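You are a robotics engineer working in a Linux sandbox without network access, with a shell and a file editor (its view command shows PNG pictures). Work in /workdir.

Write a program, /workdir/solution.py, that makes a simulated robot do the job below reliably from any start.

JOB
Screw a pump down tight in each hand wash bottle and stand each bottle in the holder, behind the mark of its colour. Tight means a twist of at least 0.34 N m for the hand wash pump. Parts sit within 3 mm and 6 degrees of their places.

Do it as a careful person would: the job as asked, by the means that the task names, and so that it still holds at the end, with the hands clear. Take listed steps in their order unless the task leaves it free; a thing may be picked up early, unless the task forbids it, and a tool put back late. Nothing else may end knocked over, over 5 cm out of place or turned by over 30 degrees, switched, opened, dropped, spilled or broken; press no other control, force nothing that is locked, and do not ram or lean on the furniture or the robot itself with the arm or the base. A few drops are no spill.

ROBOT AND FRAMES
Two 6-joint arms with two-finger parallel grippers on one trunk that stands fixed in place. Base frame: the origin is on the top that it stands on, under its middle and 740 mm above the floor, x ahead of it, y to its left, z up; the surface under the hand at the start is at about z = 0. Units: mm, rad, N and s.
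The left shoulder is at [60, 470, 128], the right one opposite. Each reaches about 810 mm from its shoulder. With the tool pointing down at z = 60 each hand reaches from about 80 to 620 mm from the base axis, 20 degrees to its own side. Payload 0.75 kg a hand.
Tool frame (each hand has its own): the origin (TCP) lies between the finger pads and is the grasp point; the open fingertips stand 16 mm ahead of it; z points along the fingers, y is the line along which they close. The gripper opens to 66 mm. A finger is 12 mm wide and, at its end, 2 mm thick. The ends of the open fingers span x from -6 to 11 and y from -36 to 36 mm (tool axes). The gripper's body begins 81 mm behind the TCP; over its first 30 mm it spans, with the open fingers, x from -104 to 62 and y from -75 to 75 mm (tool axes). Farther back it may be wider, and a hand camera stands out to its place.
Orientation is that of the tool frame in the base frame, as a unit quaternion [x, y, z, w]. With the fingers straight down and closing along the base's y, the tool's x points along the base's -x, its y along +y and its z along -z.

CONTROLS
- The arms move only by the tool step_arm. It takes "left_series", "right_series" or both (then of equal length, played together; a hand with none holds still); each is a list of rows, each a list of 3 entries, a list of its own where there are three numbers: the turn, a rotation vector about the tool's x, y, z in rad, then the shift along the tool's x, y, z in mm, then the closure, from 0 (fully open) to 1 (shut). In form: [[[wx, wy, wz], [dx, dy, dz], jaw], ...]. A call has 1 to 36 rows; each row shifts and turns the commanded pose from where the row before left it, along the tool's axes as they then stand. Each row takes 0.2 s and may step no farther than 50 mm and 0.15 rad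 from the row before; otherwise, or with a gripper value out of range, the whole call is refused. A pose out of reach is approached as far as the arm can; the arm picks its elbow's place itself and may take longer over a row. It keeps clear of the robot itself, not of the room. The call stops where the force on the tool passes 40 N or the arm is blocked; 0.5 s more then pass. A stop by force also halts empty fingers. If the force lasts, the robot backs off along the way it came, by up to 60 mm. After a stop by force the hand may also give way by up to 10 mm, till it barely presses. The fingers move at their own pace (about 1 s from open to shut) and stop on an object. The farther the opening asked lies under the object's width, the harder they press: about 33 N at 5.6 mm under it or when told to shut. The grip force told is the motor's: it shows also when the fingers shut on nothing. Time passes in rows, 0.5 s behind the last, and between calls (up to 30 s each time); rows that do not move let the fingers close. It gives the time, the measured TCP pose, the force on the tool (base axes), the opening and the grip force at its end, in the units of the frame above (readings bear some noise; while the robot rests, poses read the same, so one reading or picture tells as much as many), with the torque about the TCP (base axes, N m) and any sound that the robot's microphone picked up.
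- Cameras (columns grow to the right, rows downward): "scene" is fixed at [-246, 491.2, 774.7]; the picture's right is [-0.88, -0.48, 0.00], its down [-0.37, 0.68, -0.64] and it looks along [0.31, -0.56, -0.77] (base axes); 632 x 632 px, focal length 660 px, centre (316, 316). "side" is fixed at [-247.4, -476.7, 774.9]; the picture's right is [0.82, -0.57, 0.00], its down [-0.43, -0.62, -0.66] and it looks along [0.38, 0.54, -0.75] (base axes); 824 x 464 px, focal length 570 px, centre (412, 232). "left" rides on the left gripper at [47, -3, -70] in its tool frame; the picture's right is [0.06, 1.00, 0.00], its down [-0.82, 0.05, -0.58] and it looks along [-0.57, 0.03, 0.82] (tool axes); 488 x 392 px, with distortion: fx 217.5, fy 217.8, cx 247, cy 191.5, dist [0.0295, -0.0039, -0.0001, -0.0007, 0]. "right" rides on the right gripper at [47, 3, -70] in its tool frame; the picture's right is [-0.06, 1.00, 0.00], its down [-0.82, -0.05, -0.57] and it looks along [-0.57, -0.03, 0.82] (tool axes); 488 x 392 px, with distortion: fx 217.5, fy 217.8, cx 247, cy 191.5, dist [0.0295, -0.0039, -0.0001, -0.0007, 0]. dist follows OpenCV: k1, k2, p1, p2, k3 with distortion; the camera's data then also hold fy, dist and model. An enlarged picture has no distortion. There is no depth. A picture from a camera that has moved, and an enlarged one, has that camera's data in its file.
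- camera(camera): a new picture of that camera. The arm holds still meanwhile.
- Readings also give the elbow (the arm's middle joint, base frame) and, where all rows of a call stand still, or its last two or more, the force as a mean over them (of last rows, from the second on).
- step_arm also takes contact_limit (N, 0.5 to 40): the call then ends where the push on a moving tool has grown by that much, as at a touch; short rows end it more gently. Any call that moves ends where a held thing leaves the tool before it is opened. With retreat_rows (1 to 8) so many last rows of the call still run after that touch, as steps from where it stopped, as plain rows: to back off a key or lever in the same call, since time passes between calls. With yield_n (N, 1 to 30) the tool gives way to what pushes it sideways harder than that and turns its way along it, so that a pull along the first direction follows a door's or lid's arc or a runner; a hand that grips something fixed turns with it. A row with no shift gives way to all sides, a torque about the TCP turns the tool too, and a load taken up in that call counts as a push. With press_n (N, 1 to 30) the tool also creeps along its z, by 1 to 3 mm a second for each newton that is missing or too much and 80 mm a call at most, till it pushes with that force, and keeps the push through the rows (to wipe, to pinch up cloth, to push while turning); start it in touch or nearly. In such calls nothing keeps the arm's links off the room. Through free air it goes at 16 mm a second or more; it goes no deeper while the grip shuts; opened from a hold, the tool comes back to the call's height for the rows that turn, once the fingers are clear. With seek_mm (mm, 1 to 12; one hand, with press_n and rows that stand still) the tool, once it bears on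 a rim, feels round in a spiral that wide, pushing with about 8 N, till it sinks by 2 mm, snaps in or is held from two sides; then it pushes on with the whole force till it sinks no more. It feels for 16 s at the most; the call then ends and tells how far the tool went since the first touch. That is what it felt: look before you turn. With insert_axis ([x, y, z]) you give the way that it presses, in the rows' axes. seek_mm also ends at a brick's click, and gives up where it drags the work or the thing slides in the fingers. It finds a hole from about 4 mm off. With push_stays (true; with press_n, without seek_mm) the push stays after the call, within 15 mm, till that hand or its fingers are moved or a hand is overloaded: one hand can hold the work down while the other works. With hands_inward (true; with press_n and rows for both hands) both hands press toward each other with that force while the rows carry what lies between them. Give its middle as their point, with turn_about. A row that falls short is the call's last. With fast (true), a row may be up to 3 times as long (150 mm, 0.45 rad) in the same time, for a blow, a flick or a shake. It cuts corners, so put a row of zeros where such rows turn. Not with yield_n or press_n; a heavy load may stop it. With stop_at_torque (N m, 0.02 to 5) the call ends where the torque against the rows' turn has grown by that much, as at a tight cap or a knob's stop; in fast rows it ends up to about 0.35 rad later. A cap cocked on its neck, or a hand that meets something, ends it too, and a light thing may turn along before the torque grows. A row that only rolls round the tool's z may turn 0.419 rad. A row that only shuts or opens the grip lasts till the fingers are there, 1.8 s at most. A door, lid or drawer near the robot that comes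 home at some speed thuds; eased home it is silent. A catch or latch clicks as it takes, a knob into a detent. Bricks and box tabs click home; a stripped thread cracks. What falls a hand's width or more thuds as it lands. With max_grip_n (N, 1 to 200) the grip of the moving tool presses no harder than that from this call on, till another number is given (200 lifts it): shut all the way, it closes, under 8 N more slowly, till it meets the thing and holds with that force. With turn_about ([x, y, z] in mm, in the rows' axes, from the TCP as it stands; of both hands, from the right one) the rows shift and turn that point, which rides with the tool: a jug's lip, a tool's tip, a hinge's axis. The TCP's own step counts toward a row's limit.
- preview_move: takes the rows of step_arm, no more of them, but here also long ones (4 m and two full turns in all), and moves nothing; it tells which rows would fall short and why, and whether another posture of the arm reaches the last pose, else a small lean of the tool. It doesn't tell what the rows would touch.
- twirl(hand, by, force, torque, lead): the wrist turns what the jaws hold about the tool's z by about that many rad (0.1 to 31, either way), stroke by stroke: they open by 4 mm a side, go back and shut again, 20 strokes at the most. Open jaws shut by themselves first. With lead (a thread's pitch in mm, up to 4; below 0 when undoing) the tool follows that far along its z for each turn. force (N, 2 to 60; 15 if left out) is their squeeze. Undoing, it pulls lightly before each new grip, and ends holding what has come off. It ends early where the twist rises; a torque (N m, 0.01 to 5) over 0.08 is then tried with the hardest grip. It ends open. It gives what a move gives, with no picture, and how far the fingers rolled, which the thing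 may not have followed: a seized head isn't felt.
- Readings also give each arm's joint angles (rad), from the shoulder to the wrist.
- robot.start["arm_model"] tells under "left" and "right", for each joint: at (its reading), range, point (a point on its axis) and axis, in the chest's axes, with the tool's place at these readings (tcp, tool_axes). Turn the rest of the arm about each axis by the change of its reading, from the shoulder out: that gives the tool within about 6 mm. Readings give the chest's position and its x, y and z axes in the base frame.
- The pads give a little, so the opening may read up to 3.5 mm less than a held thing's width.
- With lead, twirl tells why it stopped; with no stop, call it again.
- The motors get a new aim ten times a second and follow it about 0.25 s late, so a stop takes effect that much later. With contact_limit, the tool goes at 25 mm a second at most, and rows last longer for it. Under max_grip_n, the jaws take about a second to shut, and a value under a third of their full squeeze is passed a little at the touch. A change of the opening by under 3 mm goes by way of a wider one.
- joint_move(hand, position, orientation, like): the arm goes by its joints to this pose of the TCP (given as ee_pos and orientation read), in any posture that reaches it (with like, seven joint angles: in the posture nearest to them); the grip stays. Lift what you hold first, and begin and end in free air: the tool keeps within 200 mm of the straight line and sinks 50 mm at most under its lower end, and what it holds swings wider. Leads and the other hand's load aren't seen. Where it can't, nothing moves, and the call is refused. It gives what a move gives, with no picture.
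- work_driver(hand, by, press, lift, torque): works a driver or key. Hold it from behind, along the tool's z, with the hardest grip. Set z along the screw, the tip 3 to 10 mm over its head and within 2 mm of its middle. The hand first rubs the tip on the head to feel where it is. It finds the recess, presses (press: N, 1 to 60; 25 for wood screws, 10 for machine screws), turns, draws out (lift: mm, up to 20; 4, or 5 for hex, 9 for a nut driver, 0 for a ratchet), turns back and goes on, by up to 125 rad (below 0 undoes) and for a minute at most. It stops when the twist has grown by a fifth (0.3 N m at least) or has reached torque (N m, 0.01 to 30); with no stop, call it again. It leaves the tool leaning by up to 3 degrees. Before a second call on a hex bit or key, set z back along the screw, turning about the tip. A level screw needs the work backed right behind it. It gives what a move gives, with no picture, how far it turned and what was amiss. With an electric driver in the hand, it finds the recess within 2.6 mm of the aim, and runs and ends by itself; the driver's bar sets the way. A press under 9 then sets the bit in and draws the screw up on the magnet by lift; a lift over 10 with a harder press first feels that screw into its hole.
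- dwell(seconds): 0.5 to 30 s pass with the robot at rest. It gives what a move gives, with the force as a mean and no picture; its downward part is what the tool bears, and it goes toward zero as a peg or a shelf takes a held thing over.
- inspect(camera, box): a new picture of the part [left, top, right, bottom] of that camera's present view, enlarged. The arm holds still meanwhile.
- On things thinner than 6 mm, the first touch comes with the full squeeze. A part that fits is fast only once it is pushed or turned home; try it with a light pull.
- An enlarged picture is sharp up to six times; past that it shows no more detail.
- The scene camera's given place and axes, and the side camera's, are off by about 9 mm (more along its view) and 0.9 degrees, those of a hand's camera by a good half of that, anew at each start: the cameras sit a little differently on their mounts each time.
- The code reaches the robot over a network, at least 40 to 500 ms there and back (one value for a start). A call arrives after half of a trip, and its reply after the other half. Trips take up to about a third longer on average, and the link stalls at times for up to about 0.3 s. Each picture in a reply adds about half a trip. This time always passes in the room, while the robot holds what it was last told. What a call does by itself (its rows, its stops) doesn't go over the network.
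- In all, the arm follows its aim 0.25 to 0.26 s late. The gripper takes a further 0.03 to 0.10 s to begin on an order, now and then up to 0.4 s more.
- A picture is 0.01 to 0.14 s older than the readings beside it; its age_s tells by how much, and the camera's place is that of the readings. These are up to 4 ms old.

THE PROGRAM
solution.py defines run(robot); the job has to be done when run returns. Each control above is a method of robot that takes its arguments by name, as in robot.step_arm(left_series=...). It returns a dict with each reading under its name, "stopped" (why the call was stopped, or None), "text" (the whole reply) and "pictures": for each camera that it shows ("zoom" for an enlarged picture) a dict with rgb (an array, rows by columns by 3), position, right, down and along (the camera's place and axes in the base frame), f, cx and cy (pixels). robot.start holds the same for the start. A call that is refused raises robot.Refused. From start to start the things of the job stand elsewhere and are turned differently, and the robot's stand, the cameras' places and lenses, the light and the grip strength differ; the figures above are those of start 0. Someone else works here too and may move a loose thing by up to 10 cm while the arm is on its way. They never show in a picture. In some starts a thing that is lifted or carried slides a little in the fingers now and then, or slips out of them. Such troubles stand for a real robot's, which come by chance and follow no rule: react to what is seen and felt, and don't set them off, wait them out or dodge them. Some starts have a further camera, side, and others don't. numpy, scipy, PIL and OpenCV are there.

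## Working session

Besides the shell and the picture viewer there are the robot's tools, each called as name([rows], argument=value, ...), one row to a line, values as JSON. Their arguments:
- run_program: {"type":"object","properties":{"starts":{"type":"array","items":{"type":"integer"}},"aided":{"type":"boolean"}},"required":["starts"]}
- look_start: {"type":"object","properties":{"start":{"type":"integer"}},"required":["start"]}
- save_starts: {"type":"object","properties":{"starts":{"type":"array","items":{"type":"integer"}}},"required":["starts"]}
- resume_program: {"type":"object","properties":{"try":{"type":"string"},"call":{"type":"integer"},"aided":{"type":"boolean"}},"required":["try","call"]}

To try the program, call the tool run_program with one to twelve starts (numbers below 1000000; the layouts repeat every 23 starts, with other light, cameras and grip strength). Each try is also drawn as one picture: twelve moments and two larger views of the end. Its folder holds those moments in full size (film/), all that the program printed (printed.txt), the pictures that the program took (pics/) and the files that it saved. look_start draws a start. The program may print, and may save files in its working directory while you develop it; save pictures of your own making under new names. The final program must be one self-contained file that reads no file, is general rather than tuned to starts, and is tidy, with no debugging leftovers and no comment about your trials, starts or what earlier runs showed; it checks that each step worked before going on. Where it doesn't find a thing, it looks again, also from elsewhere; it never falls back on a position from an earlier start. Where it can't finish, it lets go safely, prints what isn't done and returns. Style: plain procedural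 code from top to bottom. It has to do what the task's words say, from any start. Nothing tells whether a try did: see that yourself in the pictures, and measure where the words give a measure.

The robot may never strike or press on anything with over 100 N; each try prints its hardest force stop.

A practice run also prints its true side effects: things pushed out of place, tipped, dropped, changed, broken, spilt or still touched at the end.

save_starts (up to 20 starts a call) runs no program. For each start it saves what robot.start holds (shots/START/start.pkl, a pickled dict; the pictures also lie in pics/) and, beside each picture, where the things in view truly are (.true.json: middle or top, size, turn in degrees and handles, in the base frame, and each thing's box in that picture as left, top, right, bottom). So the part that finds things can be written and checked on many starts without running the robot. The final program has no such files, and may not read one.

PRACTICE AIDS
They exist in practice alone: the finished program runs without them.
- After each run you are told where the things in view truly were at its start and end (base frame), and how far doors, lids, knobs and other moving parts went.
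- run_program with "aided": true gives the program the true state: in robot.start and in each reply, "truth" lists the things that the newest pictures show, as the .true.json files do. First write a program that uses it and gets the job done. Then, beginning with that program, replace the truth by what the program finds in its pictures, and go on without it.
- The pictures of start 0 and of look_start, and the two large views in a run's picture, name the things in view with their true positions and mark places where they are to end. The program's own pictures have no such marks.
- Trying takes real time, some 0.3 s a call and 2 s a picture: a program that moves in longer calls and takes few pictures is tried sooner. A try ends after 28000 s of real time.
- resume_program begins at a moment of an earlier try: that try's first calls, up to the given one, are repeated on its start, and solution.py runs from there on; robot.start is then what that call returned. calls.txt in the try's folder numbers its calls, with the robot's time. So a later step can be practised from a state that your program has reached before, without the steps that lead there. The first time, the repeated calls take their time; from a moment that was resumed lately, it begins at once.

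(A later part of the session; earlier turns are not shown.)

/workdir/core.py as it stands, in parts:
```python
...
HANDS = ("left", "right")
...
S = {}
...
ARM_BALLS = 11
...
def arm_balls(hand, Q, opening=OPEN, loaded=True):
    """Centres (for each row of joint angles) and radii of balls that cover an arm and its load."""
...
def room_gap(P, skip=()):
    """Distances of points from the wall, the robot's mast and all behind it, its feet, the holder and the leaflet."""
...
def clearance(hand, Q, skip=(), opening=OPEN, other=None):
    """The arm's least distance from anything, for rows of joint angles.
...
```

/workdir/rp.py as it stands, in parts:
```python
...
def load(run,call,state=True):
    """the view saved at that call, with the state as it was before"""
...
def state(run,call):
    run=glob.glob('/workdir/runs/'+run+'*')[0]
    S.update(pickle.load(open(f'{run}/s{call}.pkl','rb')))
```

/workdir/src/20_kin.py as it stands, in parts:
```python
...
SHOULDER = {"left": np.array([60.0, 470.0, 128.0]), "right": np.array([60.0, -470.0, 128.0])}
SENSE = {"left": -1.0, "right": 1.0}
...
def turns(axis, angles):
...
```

```bash
cd /workdir && cat src/80_work.py src/90_main.py
```

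```text
# ---------------------------------------------------------------- taking, carrying and setting down

# How high things are carried over the table, and over the holder.
LOW_CARRY, HIGH_CARRY = 8.0, 41.0


def sight(hand, name):
    """Looks closely at a thing from where the hand is. Notes its place and returns the view."""
    T = S["things"][name]
    view = picture(hand, corners(name, T, 15))
    found = match(view, name, T, share=0.4)
    log("sight", hand, name, found and (found[0][:3, 3], found[0][:3, 3] - T[:3, 3], found[1], found[2]))
    if found and found[1] > 0.65:
        S["things"][name] = found[0]
    elif not (found and np.linalg.norm((found[0] - T)[:3, 3]) < 3 or recheck(picture(hand), [name])):
        raise Trouble(f"the {name} is not where it was")
    return view


def grasp(hand, name, grip, thickness):
    """Slides the open hand to a grip and closes it."""
    if slide(hand, grip, 6, within=1.0):
        raise Trouble(f"the {hand} hand met something on its way to the {name}")
    log("at grip", untwist(inv(grip) @ tool(hand)))
    if abs(set_jaws(hand, 0) - thickness) > 4:
        raise Trouble(f"the {name} is not in the {hand} hand")
    log("gripped", untwist(inv(grip) @ tool(hand)), *ft(hand))


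def take(hand, name, grip_at, opening, thickness):
    """Closes a hand on a thing. grip_at gives the tool's pose from the thing's."""
    def before(distance):
        return backed(grip_at(S["things"][name]), distance)

    def check_room():
        if grip_leeway(hand, [before(0)], (name, "table"), opening)[0] < -4:
            raise Trouble(f"the {hand} hand has no room at the {name}")

    if abs(width(hand) - opening) > 3:
        set_jaws(hand, opening)
    check_room()
    way = np.vstack(route(hand, [angles(hand), ik(hand, before(70))[0]], 22))
    for q in way[chain(hand, way)[0][:, 2, 3] > 180][-1:]:
        travel(hand, q)
    watch()
    for _ in range(3):
        check_room()
        travel(hand, ik(hand, before(70))[0])
        sight(hand, name)
        if np.linalg.norm((before(70) - tool(hand))[:3, 3]) < 14:
            break
    check_room()
    slide(hand, before(32), within=2.0)
    sight(hand, name)
    if np.linalg.norm((before(32) - tool(hand))[:3, 3]) > 9:
        raise Trouble(f"the {name} has moved under the hand")
    grasp(hand, name, before(0), thickness)


def pick(hand, name, grip):
    """Takes hold of a thing in order to carry it, at a grip given in the thing's frame."""
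    open_bottle = kind(name) == "bottle" and name not in S["collar"]
    take(hand, name, lambda T: T @ grip, AJAR, 24.5 if open_bottle else 30.5)
    T = S["things"][name]
    S[hand].update(load={name: inv(tool(hand)) @ T}, home=at_rest(name, T), laden=kind(name) == "bottle")


def in_hand(hand, name):
    """Checks that a thing is still held, and measures how it lies. Returns the grip in its frame."""
    if width(hand) < 20:
        raise Trouble(f"the {name} has slipped out of the hand")
    T = where(name)
    view = picture(hand, corners(name, T, 12))
    found = best_fit(view, name, T, [0.04, 0.1, 0.08, 2.5, 1, 3.5], tool(hand))
    log("in hand", name, untwist(inv(tool(hand)) @ found[0] @ inv(T) @ tool(hand)) * [57, 57, 57, 1, 1, 1], found[0][:3, 3], found[1], found[2], *ft(hand))
    if found[1] < 0.55:
        raise Trouble(f"the {name} does not lie in the hand as it should")
    S[hand]["load"][name] = inv(tool(hand)) @ found[0]
    return inv(S[hand]["load"][name])


def bring(hand, name, T, speed=5, within=None):
    """Takes a held thing along a straight line to a pose."""
    if slide(hand, T @ inv(S[hand]["load"][name]), speed, within):
        raise Trouble(f"the {hand} arm was stopped while it held the {name}")


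def release(hand, distance=70):
    """Opens a hand and draws it back along its fingers."""
    for name in S[hand]["load"]:
        S["things"][name] = at_rest(name, where(name))
    opening = OPEN if S[hand]["steadies"] else max(AJAR, width(hand))
    S[hand].update(load={}, laden=False, steadies=None)
    set_jaws(hand, opening)
    slide(hand, backed(tool(hand), distance))


def carry(hand, name, goal, height):
    """Lifts a held thing and takes it, level, to above a pose."""
    start = at_rest(name, where(name))
    start[2, 3] = at_rest(name, flat(*TABLE[0]) @ start)[2, 3]
    bring(hand, name, moved(start, height * UP))
    grip = in_hand(hand, name)
    if np.linalg.norm((where(name) - moved(start, height * UP))[:3, 3]) > 3:
        bring(hand, name, moved(start, height * UP))
    run_legs(hand, level_route(hand, grip, start, goal, height), 16)
    in_hand(hand, name)


def set_down(hand, name, goal):
    """Lowers a held thing to a pose in which it rests, and lets go."""
    bring(hand, name, moved(goal, 3 * UP), within=2.0)
    S[hand]["laden"] = False
    bring(hand, name, moved(goal, -1.0 * UP), 2)
    log("down", (where(name) - goal)[:3, 3], *ft(hand))
    release(hand)
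    sight(hand, name)


def lower_into_pocket(hand, bottle):
    """Stands a bottle that hangs over the holder in its pocket."""
    for attempt in range(7):
        if not recheck(picture(hand), ["holder"]):
            watch()
        in_hand(hand, bottle)
        goal = pocket(bottle)
        if np.linalg.norm((goal - where(bottle))[:2, 3]) > 12:
            raise Trouble("the holder has moved")
        aim = moved(goal, 1.8 * (attempt > 1) * heading(2.4 * attempt))
        bring(hand, bottle, moved(aim, (HOLDER_TOP + 4 - POCKET_FLOOR) * UP), 3, within=0.8)
        log("over", (where(bottle) - goal)[:3, 3], *ft(hand))
        bring(hand, bottle, moved(aim, (HOLDER_TOP - 7 - POCKET_FLOOR) * UP), 2)
        log("into", (where(bottle) - goal)[:3, 3], *ft(hand))
        in_hand(hand, bottle)
        if where(bottle)[2, 3] < HOLDER_TOP - 3.5:
            return set_down(hand, bottle, goal)
        bring(hand, bottle, moved(goal, (HIGH_CARRY - 4 - POCKET_FLOOR) * UP))
    raise Trouble(f"the {bottle} does not go into its pocket")


def shift(name, goals, heights, end=set_down):
    """Carries a thing to one of some poses, as low as it can, if need be by way of a stopover."""
    for hand in HANDS:
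        if S[hand]["jaw"] < 1 and tool(hand)[2, 3] < 150:
            park(hand)
    for stopover in (True, False):
        for height in heights:
            last = plan = plan_carry(name, goals, height)
            if not plan and stopover and kind(name) == "bottle":
                plan = plan_stopover(name, goals, height)
            if plan:
                break
        else:
            raise Trouble(f"no hand can carry the {name} to its place")
        hand, grip, goal = plan
        log("SHIFT", name, hand, goal[:3, 3], height, bool(last))
        park(OTHER[hand])
        pick(hand, name, grip)
        carry(hand, name, goal, height)
        if last:
            return end(hand, name, goal)
        set_down(hand, name, goal)


# ---------------------------------------------------------------- fitting a pump

# The twist that counts as tight, and the wrist's own friction that shows in its reading.
TIGHT, WRIST_FRICTION = 0.34, 0.06
PITCH = 3.2
# The wrist rolls between minus and plus this angle.
ROLL = 2.85


def steady(hand, bottle, azimuth):
    """Grips a standing bottle from the side."""
    take(hand, bottle, lambda T: side_grip(T[:3, 3], azimuth), OPEN, 55.5)
    S[hand]["steadies"] = bottle


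def sink(hand, pump, T):
    """Lowers a held pump gently to a pose. Returns whether it got there upright."""
    slide(hand, T @ inv(S[hand]["load"][pump]), 5, contact_limit=15)
    in_hand(hand, pump)
    off = (where(pump) - T)[:3, 3]
    return np.linalg.norm(off) < 7 and off[2] < 4 and lean(where(pump)) < 0.12


def seat(hand, pump, T):
    """Gets the collar of a pump that is at T over the neck, circling on the rim if it rests there."""
    bring(hand, pump, T, 3, within=0.8)
    aim = moved(T, (ON_RIM - 3.5 - T[2, 3]) * UP) @ inv(S[hand]["load"][pump])
    slide(hand, aim, 3)
    for radius in (1.5, 2.5, 3.5, 4.5, 3.0, None):
        in_hand(hand, pump)
        here = where(pump)
        if here[2, 3] < ON_RIM - 2:
            bring(hand, pump, moved(here, (ON_NECK - here[2, 3]) * UP), 2)
            return True
        if not radius or lean(here) > 0.12:
            return False
        log("circle", radius)
        follow(hand, ik(hand, [moved(aim, radius * heading(angle)) for angle in np.arange(0, 7.5, 0.45)]))


def insert(hand, pump, bottle):
    """Takes a lying pump and lowers it into a steadied bottle till its collar rests on the neck."""
    grip, room = fitting_grip(hand, pump)
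    pick(hand, pump, grip)
    bring(hand, pump, moved(where(pump), -35 * tool(hand)[:3, 2]))
    grip = in_hand(hand, pump)
    room = insertion_leeway(hand, S["things"][bottle][:3, 3], grip, (bottle, pump))
    best = (np.minimum(room, 25) + 0.2 * (np.roll(room, 1) + np.roll(room, -1)).clip(0, 40)).argmax()
    if room[best] < 4:
        raise Trouble(f"the {hand} hand has no room over the {bottle}")

    def over(height):
        """The pump's pose at a height; higher up it is the bent tube's end that is amid the neck."""
        T = flat(*S["things"][bottle][:2, 3], CIRCLE[best], height)
        return moved(T, -3 * (height > 170) * T[:3, 0])

    travel(hand, ik(hand, over(ABOVE_NECK) @ grip)[0], 30)
    for _ in range(3):
        in_hand(hand, pump)
        sight_neck(hand, bottle)
        bring(hand, pump, over(ABOVE_NECK - 10), within=1.5)
        if all(sink(hand, pump, over(height)) for height in (198, 150)) and seat(hand, pump, over(ON_RIM + 5)):
            S["collar"][bottle] = ON_NECK
            S["things"][bottle] = levelled(where(pump))
            S[hand]["load"] = {}
            S["pumps"].remove(pump)
            del S["things"][pump]
            return release(hand, 45)
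        bring(hand, pump, moved(where(pump), (ABOVE_NECK - where(pump)[2, 3]) * UP))
        in_hand(hand, pump)
        bring(hand, pump, over(ABOVE_NECK))
    raise Trouble(f"the {pump} does not go into the {bottle}")


def sight_neck(hand, bottle):
    """Measures a steadied bottle's place past the pump that hangs over it."""
    T = S["things"][bottle]
    view, neck = picture(hand, corners(bottle, T, 10)), bottle.replace("bottle", "neck")
    fits = [fit(view, neck, moved(T, [x, y, 0]), [0.005, 0.005, 0, 4, 4, 1], (2, 1.5, 1.2), own=[bottle])
            for x in (-3, 0, 3) for y in (-3, 0, 3)]
    found = max(fits, key=lambda result: result[1] - 0.03 * np.linalg.norm((result[0] - T)[:2, 3]))
    log("neck", found[0][:3, 3] - T[:3, 3], found[1], found[2])
    if found[1] > 0.75 and found[2] > 40:
        S["things"][bottle] = levelled(found[0])


def sight_collar(hand, bottle):
    """Measures the pump in a bottle: notes its height and its nozzle's way, and returns its lean."""
    view = sight(hand, bottle)
    T = moved(S["things"][bottle], S["collar"][bottle] * UP)
    found = best_fit(view, "pump top", T, [0.04, 0.04, 0.1, 2.5, 2.5, 3], own=[bottle], widths=(3, 5, 9))
    log("collar", found[0][:3, 3], found[0][:3, 2], found[1], found[2])
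    if found[1] < 0.65:
        raise Trouble(f"the pump does not sit in the {bottle} as it should")
    S["things"][bottle], S["collar"][bottle] = levelled(found[0]), found[0][2, 3]
    return lean(found[0])


def twist_felt(hand):
    """The torque against the hand's clockwise roll, as the wrist's motor reads it."""
    axis = Rotation.from_quat(S["now"][hand + "_orientation"]).as_matrix()[:, 2]
    return -np.dot(S["now"][hand + "_torque"], axis)


def take_collar(hand, bottle, way):
    """Grips a pump's collar from above, with the wrist wound back for a stroke that way (1 is clockwise)."""
    def wound(turn):
        roll = way * SENSE[hand] * ik(hand, standing_grip(bottle, S["things"][bottle], turn))[0, 5]
        return roll if roll > 0.05 - ROLL else np.inf

    for _ in range(2):
        turn = min((0, np.pi), key=wound)
        travel(hand, ik(hand, backed(standing_grip(bottle, S["things"][bottle], turn), 48))[0], margin=10)
        tilt = sight_collar(hand, bottle)
        grip = standing_grip(bottle, S["things"][bottle], turn)
        if abs(ik(hand, grip)[0, 5] - angles(hand)[5]) < 0.4:
            break
    grasp(hand, "collar", grip, 30.5)
    return tilt


def stroke(hand, bottle, way, readings):
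    """Rolls the gripped pump till the wrist is at its end, the pump is tight or the fingers slip.

    Adds each twist felt to readings, and returns how far it rolled since the twist began to rise.
    """
    start, T = tool(hand), S["things"][bottle]
    first = ik(hand, start)[0, 5]
    rolled, rise, span = 0.0, 0.0, ROLL - way * SENSE[hand] * first
    while rolled < span - 0.01 and rise < 0.85:
        firm = way > 0 and len(readings) > 0 and readings[-1] > idle_twist(readings) + 0.09
        angle = min(0.07 if firm else 0.25 if len(readings) > 20 else 0.35, span - rolled)
        rolled, rise = rolled + angle, rise + angle if firm else 0.0
        Q = ik(hand, moved(start, -way * (0.8 + PITCH * (rolled - rise) / (2 * np.pi)) * UP)).repeat(3, 0)
        Q[:, 5] = first + way * SENSE[hand] * (rolled - angle * np.array([2, 1, 0]) / 3)
        if follow(hand, Q) or width(hand) < 20:
            raise Trouble(f"the {hand} hand lost its hold on the pump")
        readings.append(twist_felt(hand))
        log("roll", rolled, rise, readings[-1], (tool(hand) - start)[:3, 3], *ft(hand), "|", *ft(OTHER[hand])[:4])
        if way > 0 and readings[-1] > tight_reading(readings) + 0.1:
            break
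    S["things"][bottle] = T @ flat(0, 0, -way * rolled)
    S["collar"][bottle] -= way * PITCH * (rolled - rise) / (2 * np.pi)
    release(hand, 48)
    return rise


def idle_twist(readings):
    """What the wrist reads while the pump runs freely on its thread."""
    return np.clip(np.median(readings), 0.08, 0.2)


def tight_reading(readings):
    """What the wrist reads at the least twist that counts as tight."""
    return TIGHT + max(WRIST_FRICTION, idle_twist(readings) - 0.06)


def screw(hand, bottle):
    """Turns the pump in a steadied bottle, stroke by stroke, till it is down and tight."""
    readings, slips = [], 0
    for _ in range(12):
        take_collar(hand, bottle, 1)
        slips += stroke(hand, bottle, 1, readings) > 0.8
        peak, least = max(readings), tight_reading(readings)
        if peak < least + (0.1 if slips < 2 else 0.03):
            continue
        if sight_collar(hand, bottle) < 0.06 and S["collar"][bottle] < ON_NECK - 2.8:
            log("TIGHT", bottle, peak, least, S["collar"][bottle])
            return S["tight"].add(bottle)
        for _ in range(2):
            take_collar(hand, bottle, -1)
            stroke(hand, bottle, -1, [])
        readings, slips = [], 0
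    raise Trouble(f"the pump in the {bottle} does not get tight")


def next_pump(bottle):
    """The free pump for a bottle, such that both bottles have short ways to their pumps."""
    others = [other for other in BOTTLES if other != bottle and other not in S["collar"]]

    def apart(a, b):
        return np.sum((S["things"][a] - S["things"][b])[:2, 3] ** 2)

    return min(S["pumps"], key=lambda pump: apart(bottle, pump) - sum(apart(other, pump) for other in others))


def fit_pump(bottle):
    """Brings a bottle to where both hands can work on it, and screws a pump into it."""
    pump = None if bottle in S["collar"] else next_pump(bottle)
    top = near_hand(S["things"][pump or bottle][:3, 3])
    for _ in range(3):
        handy = not pump or fitting_grip(top, pump, (bottle, "arm"))[1] > 12
        station = next(stations(bottle, pump, top), None) if handy else None
        if station or not pump:
            break
        shift(pump, clearing_spots(bottle, pump, top), [LOW_CARRY, HIGH_CARRY])
    if not station:
        raise Trouble(f"there is no place to work on the {bottle}")
    place, azimuth = station
    log("STATION", bottle, pump, top, place, azimuth)
    if np.linalg.norm(place[:2] - S["things"][bottle][:2, 3]) > 1:
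        shift(bottle, [flat(*place[:2], yaw) for yaw in sorted(CIRCLE, key=abs)], [LOW_CARRY, HIGH_CARRY])
    park(top)
    steady(OTHER[top], bottle, azimuth)
    mark("steadied " + bottle)
    if pump:
        insert(top, pump, bottle)
    screw(top, bottle)
    park(top)
    release(OTHER[top])
    park(OTHER[top])
    mark("fitted " + bottle)


# ---------------------------------------------------------------- the job

def begin(robot):
    """Sets up the state, and draws both hands up and back from the things."""
    S.update(robot=robot, now=robot.start, lens=robot.start["pictures"], random=np.random.default_rng(0),
             things={}, pumps=["first pump", "second pump"], collar={}, tight=set(), aligned=[], floor=120.0,
             setbacks=0)
    S["fixed"] = {camera: given_eye(data) for camera, data in S["lens"].items() if camera not in HANDS}
    for hand in HANDS:
        S[hand] = dict(jaw=0.0, drag=np.zeros(6), load={}, laden=False, steadies=None)
        set_errors(hand, np.zeros(18))
        S[hand]["command"] = rest_command(hand)
    for hand in HANDS:
        T = tool(hand)
        goal = SHOULDER[hand] + 270 * heading(bearing(T[:3, 3] - SHOULDER[hand])) + 212 * UP
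        follow(hand, paced(hand, line(hand, T, pose(T[:3, :3], goal)), 36))


def standing_right(bottle):
    """Whether a bottle, as last seen, stands in its pocket."""
    if bottle not in S["tight"] or not {bottle, "holder"} <= set(S["things"]):
        return False
    return np.linalg.norm((S["things"][bottle] - pocket(bottle))[:2, 3]) < 8


def put_back(hand, name):
    """Returns a held thing to where it was taken from."""
    home = S[hand]["home"]
    if kind(name) == "bottle":
        carry(hand, name, home, HIGH_CARRY if where(name)[2, 3] > 2 * LOW_CARRY else LOW_CARRY)
    elif where(name)[2, 3] > 100:
        bring(hand, name, moved(where(name), max(ABOVE_NECK - where(name)[2, 3], 0) * UP))
        travel(hand, ik(hand, moved(home, 25 * UP) @ inv(S[hand]["load"][name]))[0], 30)
    else:
        carry(hand, name, home, max(where(name)[2, 3] - home[2, 3], LOW_CARRY))
    set_down(hand, name, home)


def let_go():
    """Sets down what the hands hold, frees them and takes them up; the steadying hand goes last."""
    S["floor"] = 0.0
    for hand in sorted(HANDS, key=lambda hand: S[hand]["steadies"] is not None):
        for free in (put_back_load, open_up, park):
            try:
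                free(hand)
            except Trouble as trouble:
                print("While letting go:", trouble)


def put_back_load(hand):
    for name in list(S[hand]["load"]):
        if width(hand) > 20:
            put_back(hand, name)


def open_up(hand):
    if S[hand]["jaw"] == 1 or tool(hand)[2, 3] < 150:
        release(hand, 50)


def work():
    """Does all that is still to be done; raises Trouble where a step fails."""
    if "measured" not in S:
        for hand in HANDS:
            park(hand)
        S["floor"] = 120.0
        sweep(["leaflet", "holder"])
        calibrate()
        S["measured"] = True
    survey()
    for camera in S["fixed"]:
        if camera not in S["aligned"]:
            align(camera)
    mark("surveyed")
    order = BOTTLES[::-1] if S["setbacks"] % 2 else BOTTLES
    for bottle in order:
        if bottle not in S["tight"]:
            fit_pump(bottle)
    for bottle in order:
        if not standing_right(bottle):
            shift(bottle, [pocket(bottle)], [HIGH_CARRY], lambda hand, name, _: lower_into_pocket(hand, name))
            mark("stood " + bottle)
    survey()
    if not all(standing_right(bottle) for bottle in BOTTLES):
        raise Trouble("a bottle is not in its pocket")


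def run(robot):
    begin(robot)
    while S["setbacks"] < 8:
        try:
            work()
            print("Both pumps are tight and both bottles stand in the holder.")
            return
        except Trouble as trouble:
            print("Trouble:", trouble)
            S["setbacks"] += 1
            let_go()
    for bottle in BOTTLES:
        if bottle not in S["tight"]:
            print(f"Not done: the {bottle} has no tight pump.")
        if not standing_right(bottle):
            print(f"Not done: the {bottle} is not in the holder.")
```

```bash
cd /workdir && cat x_dev.py rp.py dev.py show.sh sum.sh par.sh ed.py; cat t3.py
```

```text
import pickle,sys,time,traceback
np.set_printoptions(precision=2,suppress=True,linewidth=200)
def log(*a):
    with open('log.txt','a') as f: print('%6.1f'%S['now'].get('time_s',0),'#%d'%CALLS[0],*[fmt(x) for x in a],file=f)
def fmt(x):
    if isinstance(x,(tuple,list)): return '('+' '.join(fmt(y) for y in x)+')'
    if isinstance(x,float): return '%.2f'%x
    return str(x)
def save_state(name='state.pkl'):
    pickle.dump({k:v for k,v in S.items() if k!='robot'},open(name,'wb'))
def mark(text):
    if 'robot' in S: save_state('s%d.pkl'%CALLS[0])
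    log('MARK',text,'cpu %.0f'%time.process_time(),{n:(T[:3,3].round(1).tolist()) for n,T in S['things'].items()})
CALLS=[0]
class Counting:
    def __init__(s,r): s.r=r; s.start=r.start; s.Refused=r.Refused
    def __getattr__(s,k):
        f=getattr(s.r,k)
        def g(**kw):
            r=f(**kw); CALLS[0]+=1
            if r.get('stopped'): log('   STOP',r['stopped'])
            known=('time_s','left_','right_','chest','left joints allow','right joints allow','stops so far')
            extra=[l for l in r.get('text','').split('\n') if l and not l.startswith(known)]
            if extra and k=='step_arm': log('   TEXT',str(extra)[:300])
            return r
        return g
def load_state(robot,path,calls=0):
    S.update(pickle.load(open(path,'rb'))); S['robot']=Counting(robot); CALLS[0]=calls
    if 'left_ee_pos' in robot.start: S['now']=robot.start
def ft(hand):
    n=S['now']; return 'F',np.array(n.get(hand+'_mean force',n[hand+'_contact_force'])),'M',np.array(n[hand+'_torque']),'w',n[hand+'_grip_width'],n[hand+'_grip_force']
def snap(*cams):
    for c in cams:
        if c in S['lens']: S['robot'].camera(camera=c)
_picture=picture
def picture(camera,points=None):
    v=_picture(camera,points)
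    pickle.dump(dict({k:x for k,x in v.items() if k not in ('rgb','light','white','blue','purple')},state={k:S[k] for k in ('things','collar','tight','now','left','right')}),open('v%d.pkl'%CALLS[0],'wb'))
    return v
_let_go=let_go
def let_go():
    log('Trouble:',sys.exc_info()[1],'@','>'.join(f.name for f in traceback.extract_tb(sys.exc_info()[2])[1:])); mark('trouble'); _let_go(); mark('let go')
_run=run
def run(robot):
    _run(Counting(robot)); mark('end')
from dev import *
import glob,os,re
def plog(*a): print(*a)
core.log=plog; core.mark=lambda *a:None
def load(run,call,state=True):
    """the view saved at that call, with the state as it was before"""
    run=glob.glob('/workdir/runs/'+run+'*')[0]
    calls=sorted(int(os.path.basename(f)[1:-4]) for f in glob.glob(run+'/v*.pkl'))
    pics=sorted([f for f in glob.glob(run+'/pics/*.png') if not os.path.basename(f).startswith('000')],key=lambda f:int(os.path.basename(f).split('_')[0]))
    v=pickle.load(open(f'{run}/v{call}.pkl','rb'))
    f=pics[calls.index(call)+len(pics)-len(calls)]
    v['rgb']=cv2.imread(f)[...,::-1].copy()
    view=developed(v,v); view['file']=f
    if state:
        S.setdefault('floor',0); S.setdefault('random',np.random.default_rng(0)); S.update(v['state'])
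    return view
def state(run,call):
    run=glob.glob('/workdir/runs/'+run+'*')[0]
    S.update(pickle.load(open(f'{run}/s{call}.pkl','rb')))
import json,pickle,sys,time
from core import *
import core
np.set_printoptions(precision=2,suppress=True,linewidth=170)
def truth_all(s):
    T={}
    for c in ('scene','side','left','right'):
        try: t=json.load(open(f'/workdir/shots/{s}/pics/000_{c}.true.json'))['things']
        except Exception: continue
        for x in t: T[(x['name'],tuple(x['centre']))]=x
    return list(T.values())
def lying_pump(x):
    d=heading(np.radians(x['yaw']+90)); side=np.cross(d,UP)
    nx=np.cos(.3)*side-np.sin(.3)*UP
    return frame(np.array(x['centre'])-36*d-14.5*nx,-d,nx)
def things_of(tr):
    W={}
    b=sorted([x for x in tr if 'bottle' in x['name'] and 'holder' not in x['name']],key=lambda x:x['centre'][1])
    for x,c in zip(b,COLOURS): W[c+' bottle']=flat(*x['centre'][:2])
    for i,x in enumerate(sorted([x for x in tr if 'pump' in x['name']],key=lambda x:x['centre'][1])): W[('first','second')[i]+' pump']=lying_pump(x)
    for x in tr:
        for k in('holder','leaflet'):
            if k in x['name']: W[k]=flat(*x['centre'][:2],np.radians(x['yaw']))
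    return W
def setup(s):
    st=pickle.load(open(f'/workdir/shots/{s}/start.pkl','rb'))
    S['now']=st; S['floor']=0; S['random']=np.random.default_rng(0)
    for h in HANDS: S[h]=dict(base=np.eye(4),offset=np.zeros(6),load={},jaw=0,drag=np.zeros(6),laden=False,steadies=None)
    S['setbacks']=0; S['collar']={}; S['tight']=set(); S['pumps']=['first pump','second pump']; core.log=lambda *a:None; core.mark=core.log
    S['things']=things_of(truth_all(s))
    if 'leaflet' not in S['things']: S['things']['leaflet']=flat(450,130,-np.pi/2)
    return st
MOUNT0={'left':frame([47.3,-2.9,-70.8],[-0.574,0.035,0.818],[0.0605,0.998,0]),'right':frame([47.2,2.6,-70.4],[-0.574,-0.034,0.818],[-0.06,0.998,0])}
def setup_cams(st):
    S['lens']=st['pictures']; S['fixed']={c:given_eye(p) for c,p in st['pictures'].items() if c not in HANDS}
    for h in HANDS: S[h]['mount']=MOUNT[h]
def draw(view,name,T,im=None,k=1,reach=1.5,own=()):
    if im is None: im=cv2.resize(view['rgb'][...,::-1].copy(),None,fx=k,fy=k,interpolation=cv2.INTER_CUBIC)
    E=edges(view,name,T,reach,own)
    for e,u in zip(E,pixels(view,apply(T,E[:,:3]))):
        good=e[7]>.3 and abs((u-e[5:7])@e[3:5])<max(.9*e[8],1)
        cv2.circle(im,tuple((np.clip((u+.5)*k-.5,-1e4,1e4)*16).astype(int).tolist()),14,(0,255,0) if good else (0,0,255),-1,cv2.LINE_AA,4)
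    return im
#!/bin/bash
grep -v -E "refind|cal (left|right)" runs/$1/log.txt | cut -c1-${2:-170}
#!/bin/bash
for d in runs/$1_*; do echo "== $d"; grep -E "Trouble|MOVED|STOP|TIGHT|TEXT${2:+|$2}" $d/log.txt | cut -c1-190 | awk '!(/TEXT/ && n++>2)'; grep -E "While|Not done|Error" $d/printed.txt; done
#!/bin/bash
export OPENBLAS_NUM_THREADS=1; cd /workdir
(timeout 570 python3 t3.py 'range(0,23,2)' "$@" > p1.out 2>&1 & timeout 570 python3 t3.py 'range(1,23,2)' "$@" > p2.out 2>&1; wait); cat p1.out p2.out | sort -n -s -k1,1
def sub(f,a,b,n=1):
    f='/workdir/src/'+f if not f.startswith('/') else f
    s=open(f).read(); assert a in s,(f,a); assert n==0 or s.count(a)==1,('multi',f,a); open(f,'w').write(s.replace(a,b))
"""dry run of the whole plan with perfect arms and eyes. usage: t3.py starts seed [jitter]"""
from dev import *
import traceback
MSG=[]; ST={}; core.ft=lambda h:()
core.angles=lambda h:S[h]['q']
core.motor_angles=core.angles
core.width=lambda h:S[h]['w']
def follow(h,Q,**k):
    Q=np.atleast_2d(Q); ST['rows']+=len(Q)+3
    assert not np.isnan(Q).any()
    ST['jump']=max(ST['jump'],np.abs(np.diff(np.r_[[S[h]['q']],Q],axis=0)).max())
    S[h]['q']=Q[-1].copy()
core.follow=follow
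def set_jaws(h,o,**k):
    S[h]['jaw']=max(1-o/OPEN,0); S[h]['w']=o if o else ST['thick']; ST['rows']+=11; return S[h]['w']
core.set_jaws=set_jaws
_g=core.grasp
def grasp(h,n,g,t): ST['thick']=t; _g(h,n,g,t)
core.grasp=grasp
core.settle=lambda *a,**k:None
core.sight=lambda *a:None; core.watch=lambda:None; core.sight_neck=lambda *a:None; core.sight_collar=lambda *a:0
core.in_hand=lambda h,n:inv(S[h]['load'][n]); core.picture=lambda *a:None; core.recheck=lambda *a:True
def felt(h):
    d=np.abs(S[h]['q'][5]-ST.get('roll',S[h]['q'][5])); ST['roll']=S[h]['q'][5]
    ST['turned']+=d if d<0.4 else 0.3
    return 0.12+max(0,ST['turned']-ST['need'])*1.1
core.twist_felt=felt
_s=core.screw
def screw(h,b): ST.update(turned=0,need=S['random'].uniform(8.5,12)); _s(h,b)
core.screw=screw
_fr=core.find_route
def fr(h,e,m,s,j,c):
    t=time.time(); r=_fr(h,e,m,s,j,c)
    if c>250 and r: MSG.append('[m%.0f]'%m)
    return r
core.find_route=fr
def lg(*a):
    if a[0]=='SHIFT': MSG.append('%s%s %s h%d (%.0f,%.0f)'%('' if a[5] else 'VIA ',a[1].replace(' bottle',''),a[2][0],a[4],*a[3][:2]))
    if a[0]=='STATION': MSG.append('ST(%.0f,%.0f)'%tuple(a[4][:2]))
def jitter(rnd):
    name=rnd.choice([n for n in S['things'] if n!='leaflet']); T=S['things'][name]
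    for _ in range(200):
        T2=moved(T,rnd.uniform(40,100)*heading(rnd.uniform(0,6.3)))
        if name=='holder':
            S['things'][name]=T2
            ok=all(spot_gaps(n,[S['things'][n]])[0]>8 for n in S['things'] if kind(n) in BALLS) and room_gap(corners('holder',T2,0),('holder',)).min()>8
            S['things'][name]=T
        else: ok=spot_gaps(name,[T2])[0]>8
        if ok: S['things'][name]=T2; MSG.append('<%s %.0f %.0f>'%(name,*T2[:2,3])); return
def dry(s,seed,jit):
    st=setup(s); S['random']=np.random.default_rng(s+seed); MSG.clear(); t=time.time(); core.log=lg
    ST.clear(); ST.update(rows=0,jump=0)
    for h in HANDS:
        side=-SENSE[h]; S[h].update(q=ik(h, frame([210, side * 380, 340], [0, -side * 0.2, -1], [0, side, 0]))[0],w=66.)
    if jit: jitter(np.random.default_rng(1000*seed+s))
    try:
        for b in BOTTLES: core.fit_pump(b)
        for b in BOTTLES: core.stand(b) if hasattr(core,'stand') else core.shift(b, [pocket(b)], [HIGH_CARRY], lambda hand, name, _: lower_into_pocket(hand, name))
    except Trouble as e: MSG.append('FAIL '+str(e)+' @'+'>'.join(f.name for f in traceback.extract_tb(e.__traceback__)[1:]))
    print(s,' | '.join(MSG),'jump %.2f sim %.0fs cpu %.0fs'%(ST['jump'],ST['rows']*.2,time.time()-t),flush=True)
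if __name__=='__main__':
    for s in eval(sys.argv[1]): dry(s,int(sys.argv[2]),len(sys.argv)>3)
```

```bash
cd /workdir && cat > a.py <<'E'
from rp import *
import re
S.update(pickle.load(open('runs/023_start4/state.pkl','rb')))
out=pickle.load(open('runs/023_start4/probe.pkl','rb'))
from collections import Counter
C=Counter(re.sub(r'[-\d.]+','#',t)[:260] for *_,t in out)
for k,n in C.most_common(12): print(n,repr(k))
print([t for *_,t in out if 'body' in t][:3])
E
python3 a.py
```

```text
171 'every row is in reach'
18 "left hand would fall short: row #, #, # (row #: the arm would meet the robot's body; short by # mm and # rad; no clear posture reaches the last pose from here; it does with the tool turned by [#, #, #] rad about the base axes)"
12 "left hand would fall short: row # (row #: the arm would meet the robot's body; short by # mm and # rad; no clear posture reaches the last pose from here; it does with the tool turned by [#, #, #] rad about the base axes)"
12 "right hand would fall short: row #, # (row #: the arm would meet the robot's body; short by # mm and # rad; no clear posture reaches the last pose from here; it does with the tool turned by [#, #, #] rad about the base axes)"
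11 "right hand would fall short: row # (row #: the arm would meet the robot's body; short by # mm and # rad; no clear posture reaches the last pose from here; it does with the tool turned by [#, #, #] rad about the base axes)"
10 "right hand would fall short: row #, #, # (row #: the arm would meet the robot's body; short by # mm and # rad; no clear posture reaches the last pose from here; it does with the tool turned by [#, #, #] rad about the base axes)"
10 "left hand would fall short: row #, #, #, #, #, #, #, #, #, #, #, #, # (row #: the arm would meet the robot's body; short by # mm and # rad; no clear posture reaches the last pose from here)"
10 "right hand would fall short: row #, #, #, # (row #: the arm would meet the robot's body; short by # mm and # rad; no clear posture reaches the last pose from here; it does with the tool turned by [#, #, #] rad about the base axes)"
10 "left hand would fall short: row #, #, #, #, #, # (row #: the arm would meet the robot's body; short by # mm and # rad; no clear posture reaches the last pose from here)"
10 "right hand would fall short: row #, #, #, # (row #: the arm would meet the robot's body; short by # mm and # rad; no clear posture reaches the last pose from here)"
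9 "left hand would fall short: row #, # (row #: the arm would meet the robot's body; short by # mm and # rad; no clear posture reaches the last pose from here; it does with the tool turned by [#, #, #] rad about the base axes)"
9 "left hand would fall short: row #, #, #, #, #, #, #, #, # (row #: the arm would meet the robot's body; short by # mm and # rad; no clear posture reaches the last pose from here)"
["left hand would fall short: row 23, 24, 25, 26, 27, 28, 29, 30, 31, 32, 33, 34, 35, 36 (row 23: the arm would meet the robot's body; short by 4.0 mm and 0.0 rad; no clear posture reaches the last pose from here)", "right hand would fall short: row 29, 30, 31, 32, 33, 34, 35, 36 (row 29: the arm would meet the robot's body; short by 5.0 mm and 0.0 rad; no clear posture reaches the last pose from here)", "right hand would fall short: row 30, 31, 32, 33, 34, 35, 36 (row 30: the arm would meet the robot's body; short by 6.0 mm and 0.0 rad; no clear posture reaches the last pose from here; it does with the tool turned by [0.262, 0.454, 0.0] rad about the base axes)"]
```

```bash
cd /workdir && cat > a.py <<'E'
from rp import *
import re
S.update(pickle.load(open('runs/023_start4/state.pkl','rb')))
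out=pickle.load(open('runs/023_start4/probe.pkl','rb'))
from collections import Counter
print(Counter(re.search(r'\(row \d+: ([^;]*)',t).group(1) if 'short' in t else t[:30] for *_,t in out))
print({h:S[h]['errors'].max() for h in HANDS}, S['things'].keys())
S['floor']=-100
def comps(h,q):
    P,r=arm_balls(h,q); P=P[0]
    own=P[:-ARM_BALLS]-SHOULDER[h]
    upper=(turns(2,SENSE[h]*q[None,0])@turns(1,q[None,1]))[0,:,2]
    al=np.clip(own@upper,0,300)
    g1=np.linalg.norm(own-al[:,None]*upper,axis=1)-25-r[:-ARM_BALLS]
    g2=room_gap(P)-r
    return g1.min(),g1.argmin(),al[g1.argmin()],g2.min(),g2.argmin(),P[g2.argmin()]
R=[]
for h,sh,Q,t in out:
    m=re.search(r'\(row (\d+): the arm would meet the robot.s body; short by ([\d.]+)',t)
    if m:
        k=int(m.group(1))-1; q=Q[k-1]
        R.append((sh,h,k,clearance(h,q,('table',))[0],*comps(h,q),q,float(m.group(2))))
for sh in (True,False):
    X=sorted([r for r in R if r[0]==sh],key=lambda r:-r[3])
    print(sh,len(X),np.percentile([r[3] for r in X],[0,10,50,90,100]))
    for r in X[:25]: print(r[1][0],r[2],'c %.0f | own %.0f ball %d at %.0f | room %.0f ball %d'%r[3:9],r[9],r[10],r[11])
E
python3 a.py
```

```text
Counter({"the arm would meet the robot's body": 329, 'every row is in reach': 171})
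{'left': np.float64(0.0), 'right': np.float64(0.0)} dict_keys([])
True 147 [-31.57  -7.89  23.4   44.2   50.56]
r 22 c 51 | own 75 ball 18 at 0 | room 51 ball 14 [ 153.24 -387.79   92.44] [ 0.4  -0.37  2.68  0.55  0.9   1.25] 4.0
l 21 c 50 | own 89 ball 12 at 0 | room 50 ball 0 [175.42 415.95  61.3 ] [ 0.52 -0.28  2.49 -0.2   1.29 -0.44] 4.0
l 17 c 49 | own 68 ball 16 at 0 | room 49 ball 23 [151.15 407.11 161.78] [ 0.2  -0.63  2.66  0.07  1.04 -0.75] 5.0
l 23 c 48 | own 70 ball 18 at 0 | room 48 ball 0 [174.29 397.54  54.83] [ 0.1  -0.4   2.6   0.4   1.11 -2.13] 4.0
l 15 c 48 | own 76 ball 22 at 0 | room 48 ball 1 [188.62 389.45  35.04] [ 0.31 -0.43  2.65  0.14  0.88  1.91] 7.0
l 19 c 48 | own 75 ball 15 at 0 | room 48 ball 40 [  8.27 502.17 427.72] [ 0.56 -0.4   2.55 -0.26  1.19  2.34] 4.0
r 20 c 47 | own 68 ball 27 at 0 | room 47 ball 13 [ 177.56 -441.78   91.67] [-0.12 -0.38  2.65  0.52  1.04 -2.08] 4.0
r 24 c 47 | own 67 ball 27 at 0 | room 47 ball 17 [ 162.3  -409.89   98.84] [ 0.04 -0.48  2.74  0.63  0.88 -1.76] 5.0
l 15 c 47 | own 73 ball 18 at 0 | room 47 ball 6 [152.91 400.66 102.86] [ 0.23 -0.33  2.56  0.43  1.25 -2.39] 5.0
r 14 c 46 | own 70 ball 18 at 0 | room 46 ball 40 [  20.53 -503.71  429.42] [ 0.71 -0.37  2.67  0.52  0.94  1.17] 4.0
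l 14 c 46 | own 73 ball 27 at 0 | room 46 ball 40 [ 28.42 503.78 430.34] [ 0.82 -0.35  2.67 -0.61  0.97  2.06] 6.0
r 20 c 46 | own 101 ball 12 at 0 | room 46 ball 0 [ 145.03 -377.94   58.22] [ 0.92 -0.21  2.46  0.1   1.36  0.18] 5.0
l 23 c 45 | own 81 ball 23 at 0 | room 45 ball 0 [169.75 364.69  26.78] [ 0.61 -0.37  2.63  0.05  0.86 -1.14] 5.0
r 21 c 45 | own 68 ball 11 at 0 | room 45 ball 22 [ 159.66 -441.2   179.8 ] [ 0.19 -0.51  2.55  0.29  1.25 -2.16] 5.0
r 20 c 44 | own 79 ball 23 at 0 | room 44 ball 40 [  -2.3  -505.77  425.3 ] [ 0.52 -0.43  2.68 -0.1   0.84  0.96] 5.0
r 21 c 44 | own 65 ball 15 at 0 | room 44 ball 7 [ 168.14 -484.69  110.28] [-0.1  -0.51  2.58  0.14  1.2  -2.39] 5.0
r 24 c 44 | own 74 ball 23 at 0 | room 44 ball 23 [ 148.79 -392.63  113.31] [ 1.   -0.33  2.69 -0.53  0.85  1.93] 6.0
r 18 c 44 | own 72 ball 27 at 0 | room 44 ball 1 [ 135.28 -347.44   40.24] [ 0.63 -0.39  2.63  0.35  0.97 -1.92] 5.0
l 14 c 43 | own 81 ball 22 at 0 | room 43 ball 1 [183.62 401.13  42.61] [ 0.44 -0.41  2.6  -0.07  1.    2.27] 6.0
r 13 c 43 | own 64 ball 27 at 0 | room 43 ball 27 [ 159.33 -435.35  158.35] [ 0.16 -0.51  2.62  0.34  1.09 -1.82] 4.0
r 25 c 43 | own 72 ball 16 at 0 | room 43 ball 40 [  10.21 -507.02  427.49] [ 0.64 -0.4   2.57  0.26  1.16  0.82] 8.0
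r 21 c 42 | own 101 ball 12 at 0 | room 42 ball 0 [ 136.26 -372.23   54.73] [ 0.93 -0.15  2.44  0.15  1.37  0.22] 5.0
l 18 c 42 | own 78 ball 18 at 0 | room 42 ball 0 [166.66 392.71  50.  ] [ 0.21 -0.3   2.56  0.39  1.17 -2.38] 5.0
r 23 c 42 | own 73 ball 27 at 0 | room 42 ball 1 [ 176.82 -403.11   47.22] [ 0.98 -0.32  2.59 -0.41  1.12 -0.85] 5.0
l 20 c 42 | own 63 ball 22 at 0 | room 42 ball 11 [119.15 372.12  95.31] [ 0.62 -0.37  2.65  0.57  1.14  0.91] 7.0
False 182 [-29.58 -17.59  -7.27   0.92   5.92]
r 32 c 6 | own 229 ball 32 at 110 | room 6 ball 1 [ 50.23 -30.8   53.  ] [ 1.15  0.45  2.26  2.02  1.12 -2.74] 3.0
r 32 c 6 | own 210 ball 32 at 90 | room 6 ball 0 [ 15.95 -56.37  51.68] [ 1.2   0.41  2.35  1.71  1.26 -2.75] 4.0
l 33 c 5 | own 280 ball 32 at 203 | room 5 ball 11 [ 61.78  17.59 106.12] [ 1.46  0.23  1.9   0.41  0.94 -1.49] 4.0
l 30 c 5 | own 223 ball 35 at 300 | room 5 ball 1 [51.62 26.33 52.84] [ 1.18  0.86  1.32  0.93  1.96 -2.41] 3.0
l 32 c 5 | own 244 ball 35 at 266 | room 5 ball 1 [48.97 30.92 51.5 ] [ 1.11  0.67  1.75  1.14  1.63 -2.48] 5.0
l 32 c 4 | own 222 ball 32 at 102 | room 4 ball 0 [49.16 29.72 53.06] [ 1.17  0.43  2.29  2.11  1.1  -2.78] 5.0
l 33 c 4 | own 248 ball 32 at 137 | room 4 ball 0 [55.44 14.55 51.85] [ 1.14  0.5   2.14  1.93  1.12 -2.66] 5.0
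l 32 c 4 | own 236 ball 34 at 278 | room 4 ball 0 [-18.46  53.42  51.34] [ 2.24  0.7   1.68 -1.03  1.73  2.49] 4.0
l 32 c 3 | own 292 ball 32 at 300 | room 3 ball 36 [ -0.38   2.81 227.95] [ 1.59  0.52  1.13 -0.36  1.29 -2.05] 4.0
r 32 c 3 | own 273 ball 34 at 300 | room 3 ball 35 [ 27.51  13.08 178.63] [ 1.48  0.72  1.11  0.14  1.44 -2.32] 4.0
l 30 c 3 | own 294 ball 32 at 263 | room 3 ball 10 [ 59.26 -21.65  83.22] [ 1.24  0.69  1.7   1.75  1.09 -2.38] 3.0
r 34 c 3 | own 220 ball 32 at 100 | room 3 ball 1 [55.82 -2.76 50.85] [ 1.25  0.43  2.3   2.39  1.02 -2.86] 5.0
l 33 c 3 | own 229 ball 32 at 110 | room 3 ball 0 [55.57 -1.34 51.96] [ 1.23  0.45  2.26  2.31  1.03 -2.81] 5.0
l 33 c 2 | own 276 ball 35 at 300 | room 2 ball 0 [ 53.9  -12.69  51.46] [ 1.14  0.76  1.56  1.41  1.41 -2.3 ] 8.0
l 30 c 2 | own 220 ball 32 at 99 | room 2 ball 1 [-6.47 54.74 53.85] [ 1.25  0.42  2.3   1.65  1.27 -2.71] 5.0
l 29 c 2 | own 270 ball 23 at 244 | room 2 ball 36 [-27.82  28.02 273.41] [ 1.64  0.26  1.39 -0.4   1.59 -1.33] 4.0
r 28 c 1 | own 289 ball 32 at 300 | room 1 ball 36 [  1.56  37.37 145.93] [ 1.56  0.75  1.03 -0.27  1.23 -1.99] 5.0
r 34 c 1 | own 290 ball 34 at 300 | room 1 ball 5 [57.65 16.91 56.13] [ 1.18  0.72  1.66  1.57  1.25 -2.35] 6.0
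l 33 c 1 | own 272 ball 23 at 195 | room 1 ball 34 [  2.16  29.82 223.07] [ 1.63  0.26  1.56 -0.47  1.46 -1.23] 4.0
r 23 c 1 | own 292 ball 27 at 223 | room 1 ball 34 [ 29.04   9.65 169.17] [ 1.54  0.47  1.43 -0.38  1.4  -1.12] 4.0
r 28 c 1 | own 225 ball 34 at 294 | room 1 ball 6 [ 38.65 -45.59  74.07] [ 1.24  0.74  1.58  0.89  1.87 -2.51] 3.0
r 33 c 1 | own 282 ball 34 at 300 | room 1 ball 1 [39.41 36.23 51.3 ] [ 1.19  0.78  1.51  1.45  1.36 -2.27] 7.0
l 29 c 0 | own 292 ball 32 at 247 | room 0 ball 6 [ 55.67 -20.54  73.81] [ 1.22  0.67  1.75  1.75  1.12 -2.4 ] 5.0
l 30 c 0 | own 237 ball 35 at 179 | room 0 ball 11 [-7.76 59.53 84.62] [ 1.36  0.47  2.18  1.5   1.35 -2.64] 5.0
l 31 c -0 | own 270 ball 32 at 177 | room -0 ball 13 [46.64 37.7  81.62] [1.41 0.27 1.99 0.44 0.47 2.36] 7.0
```

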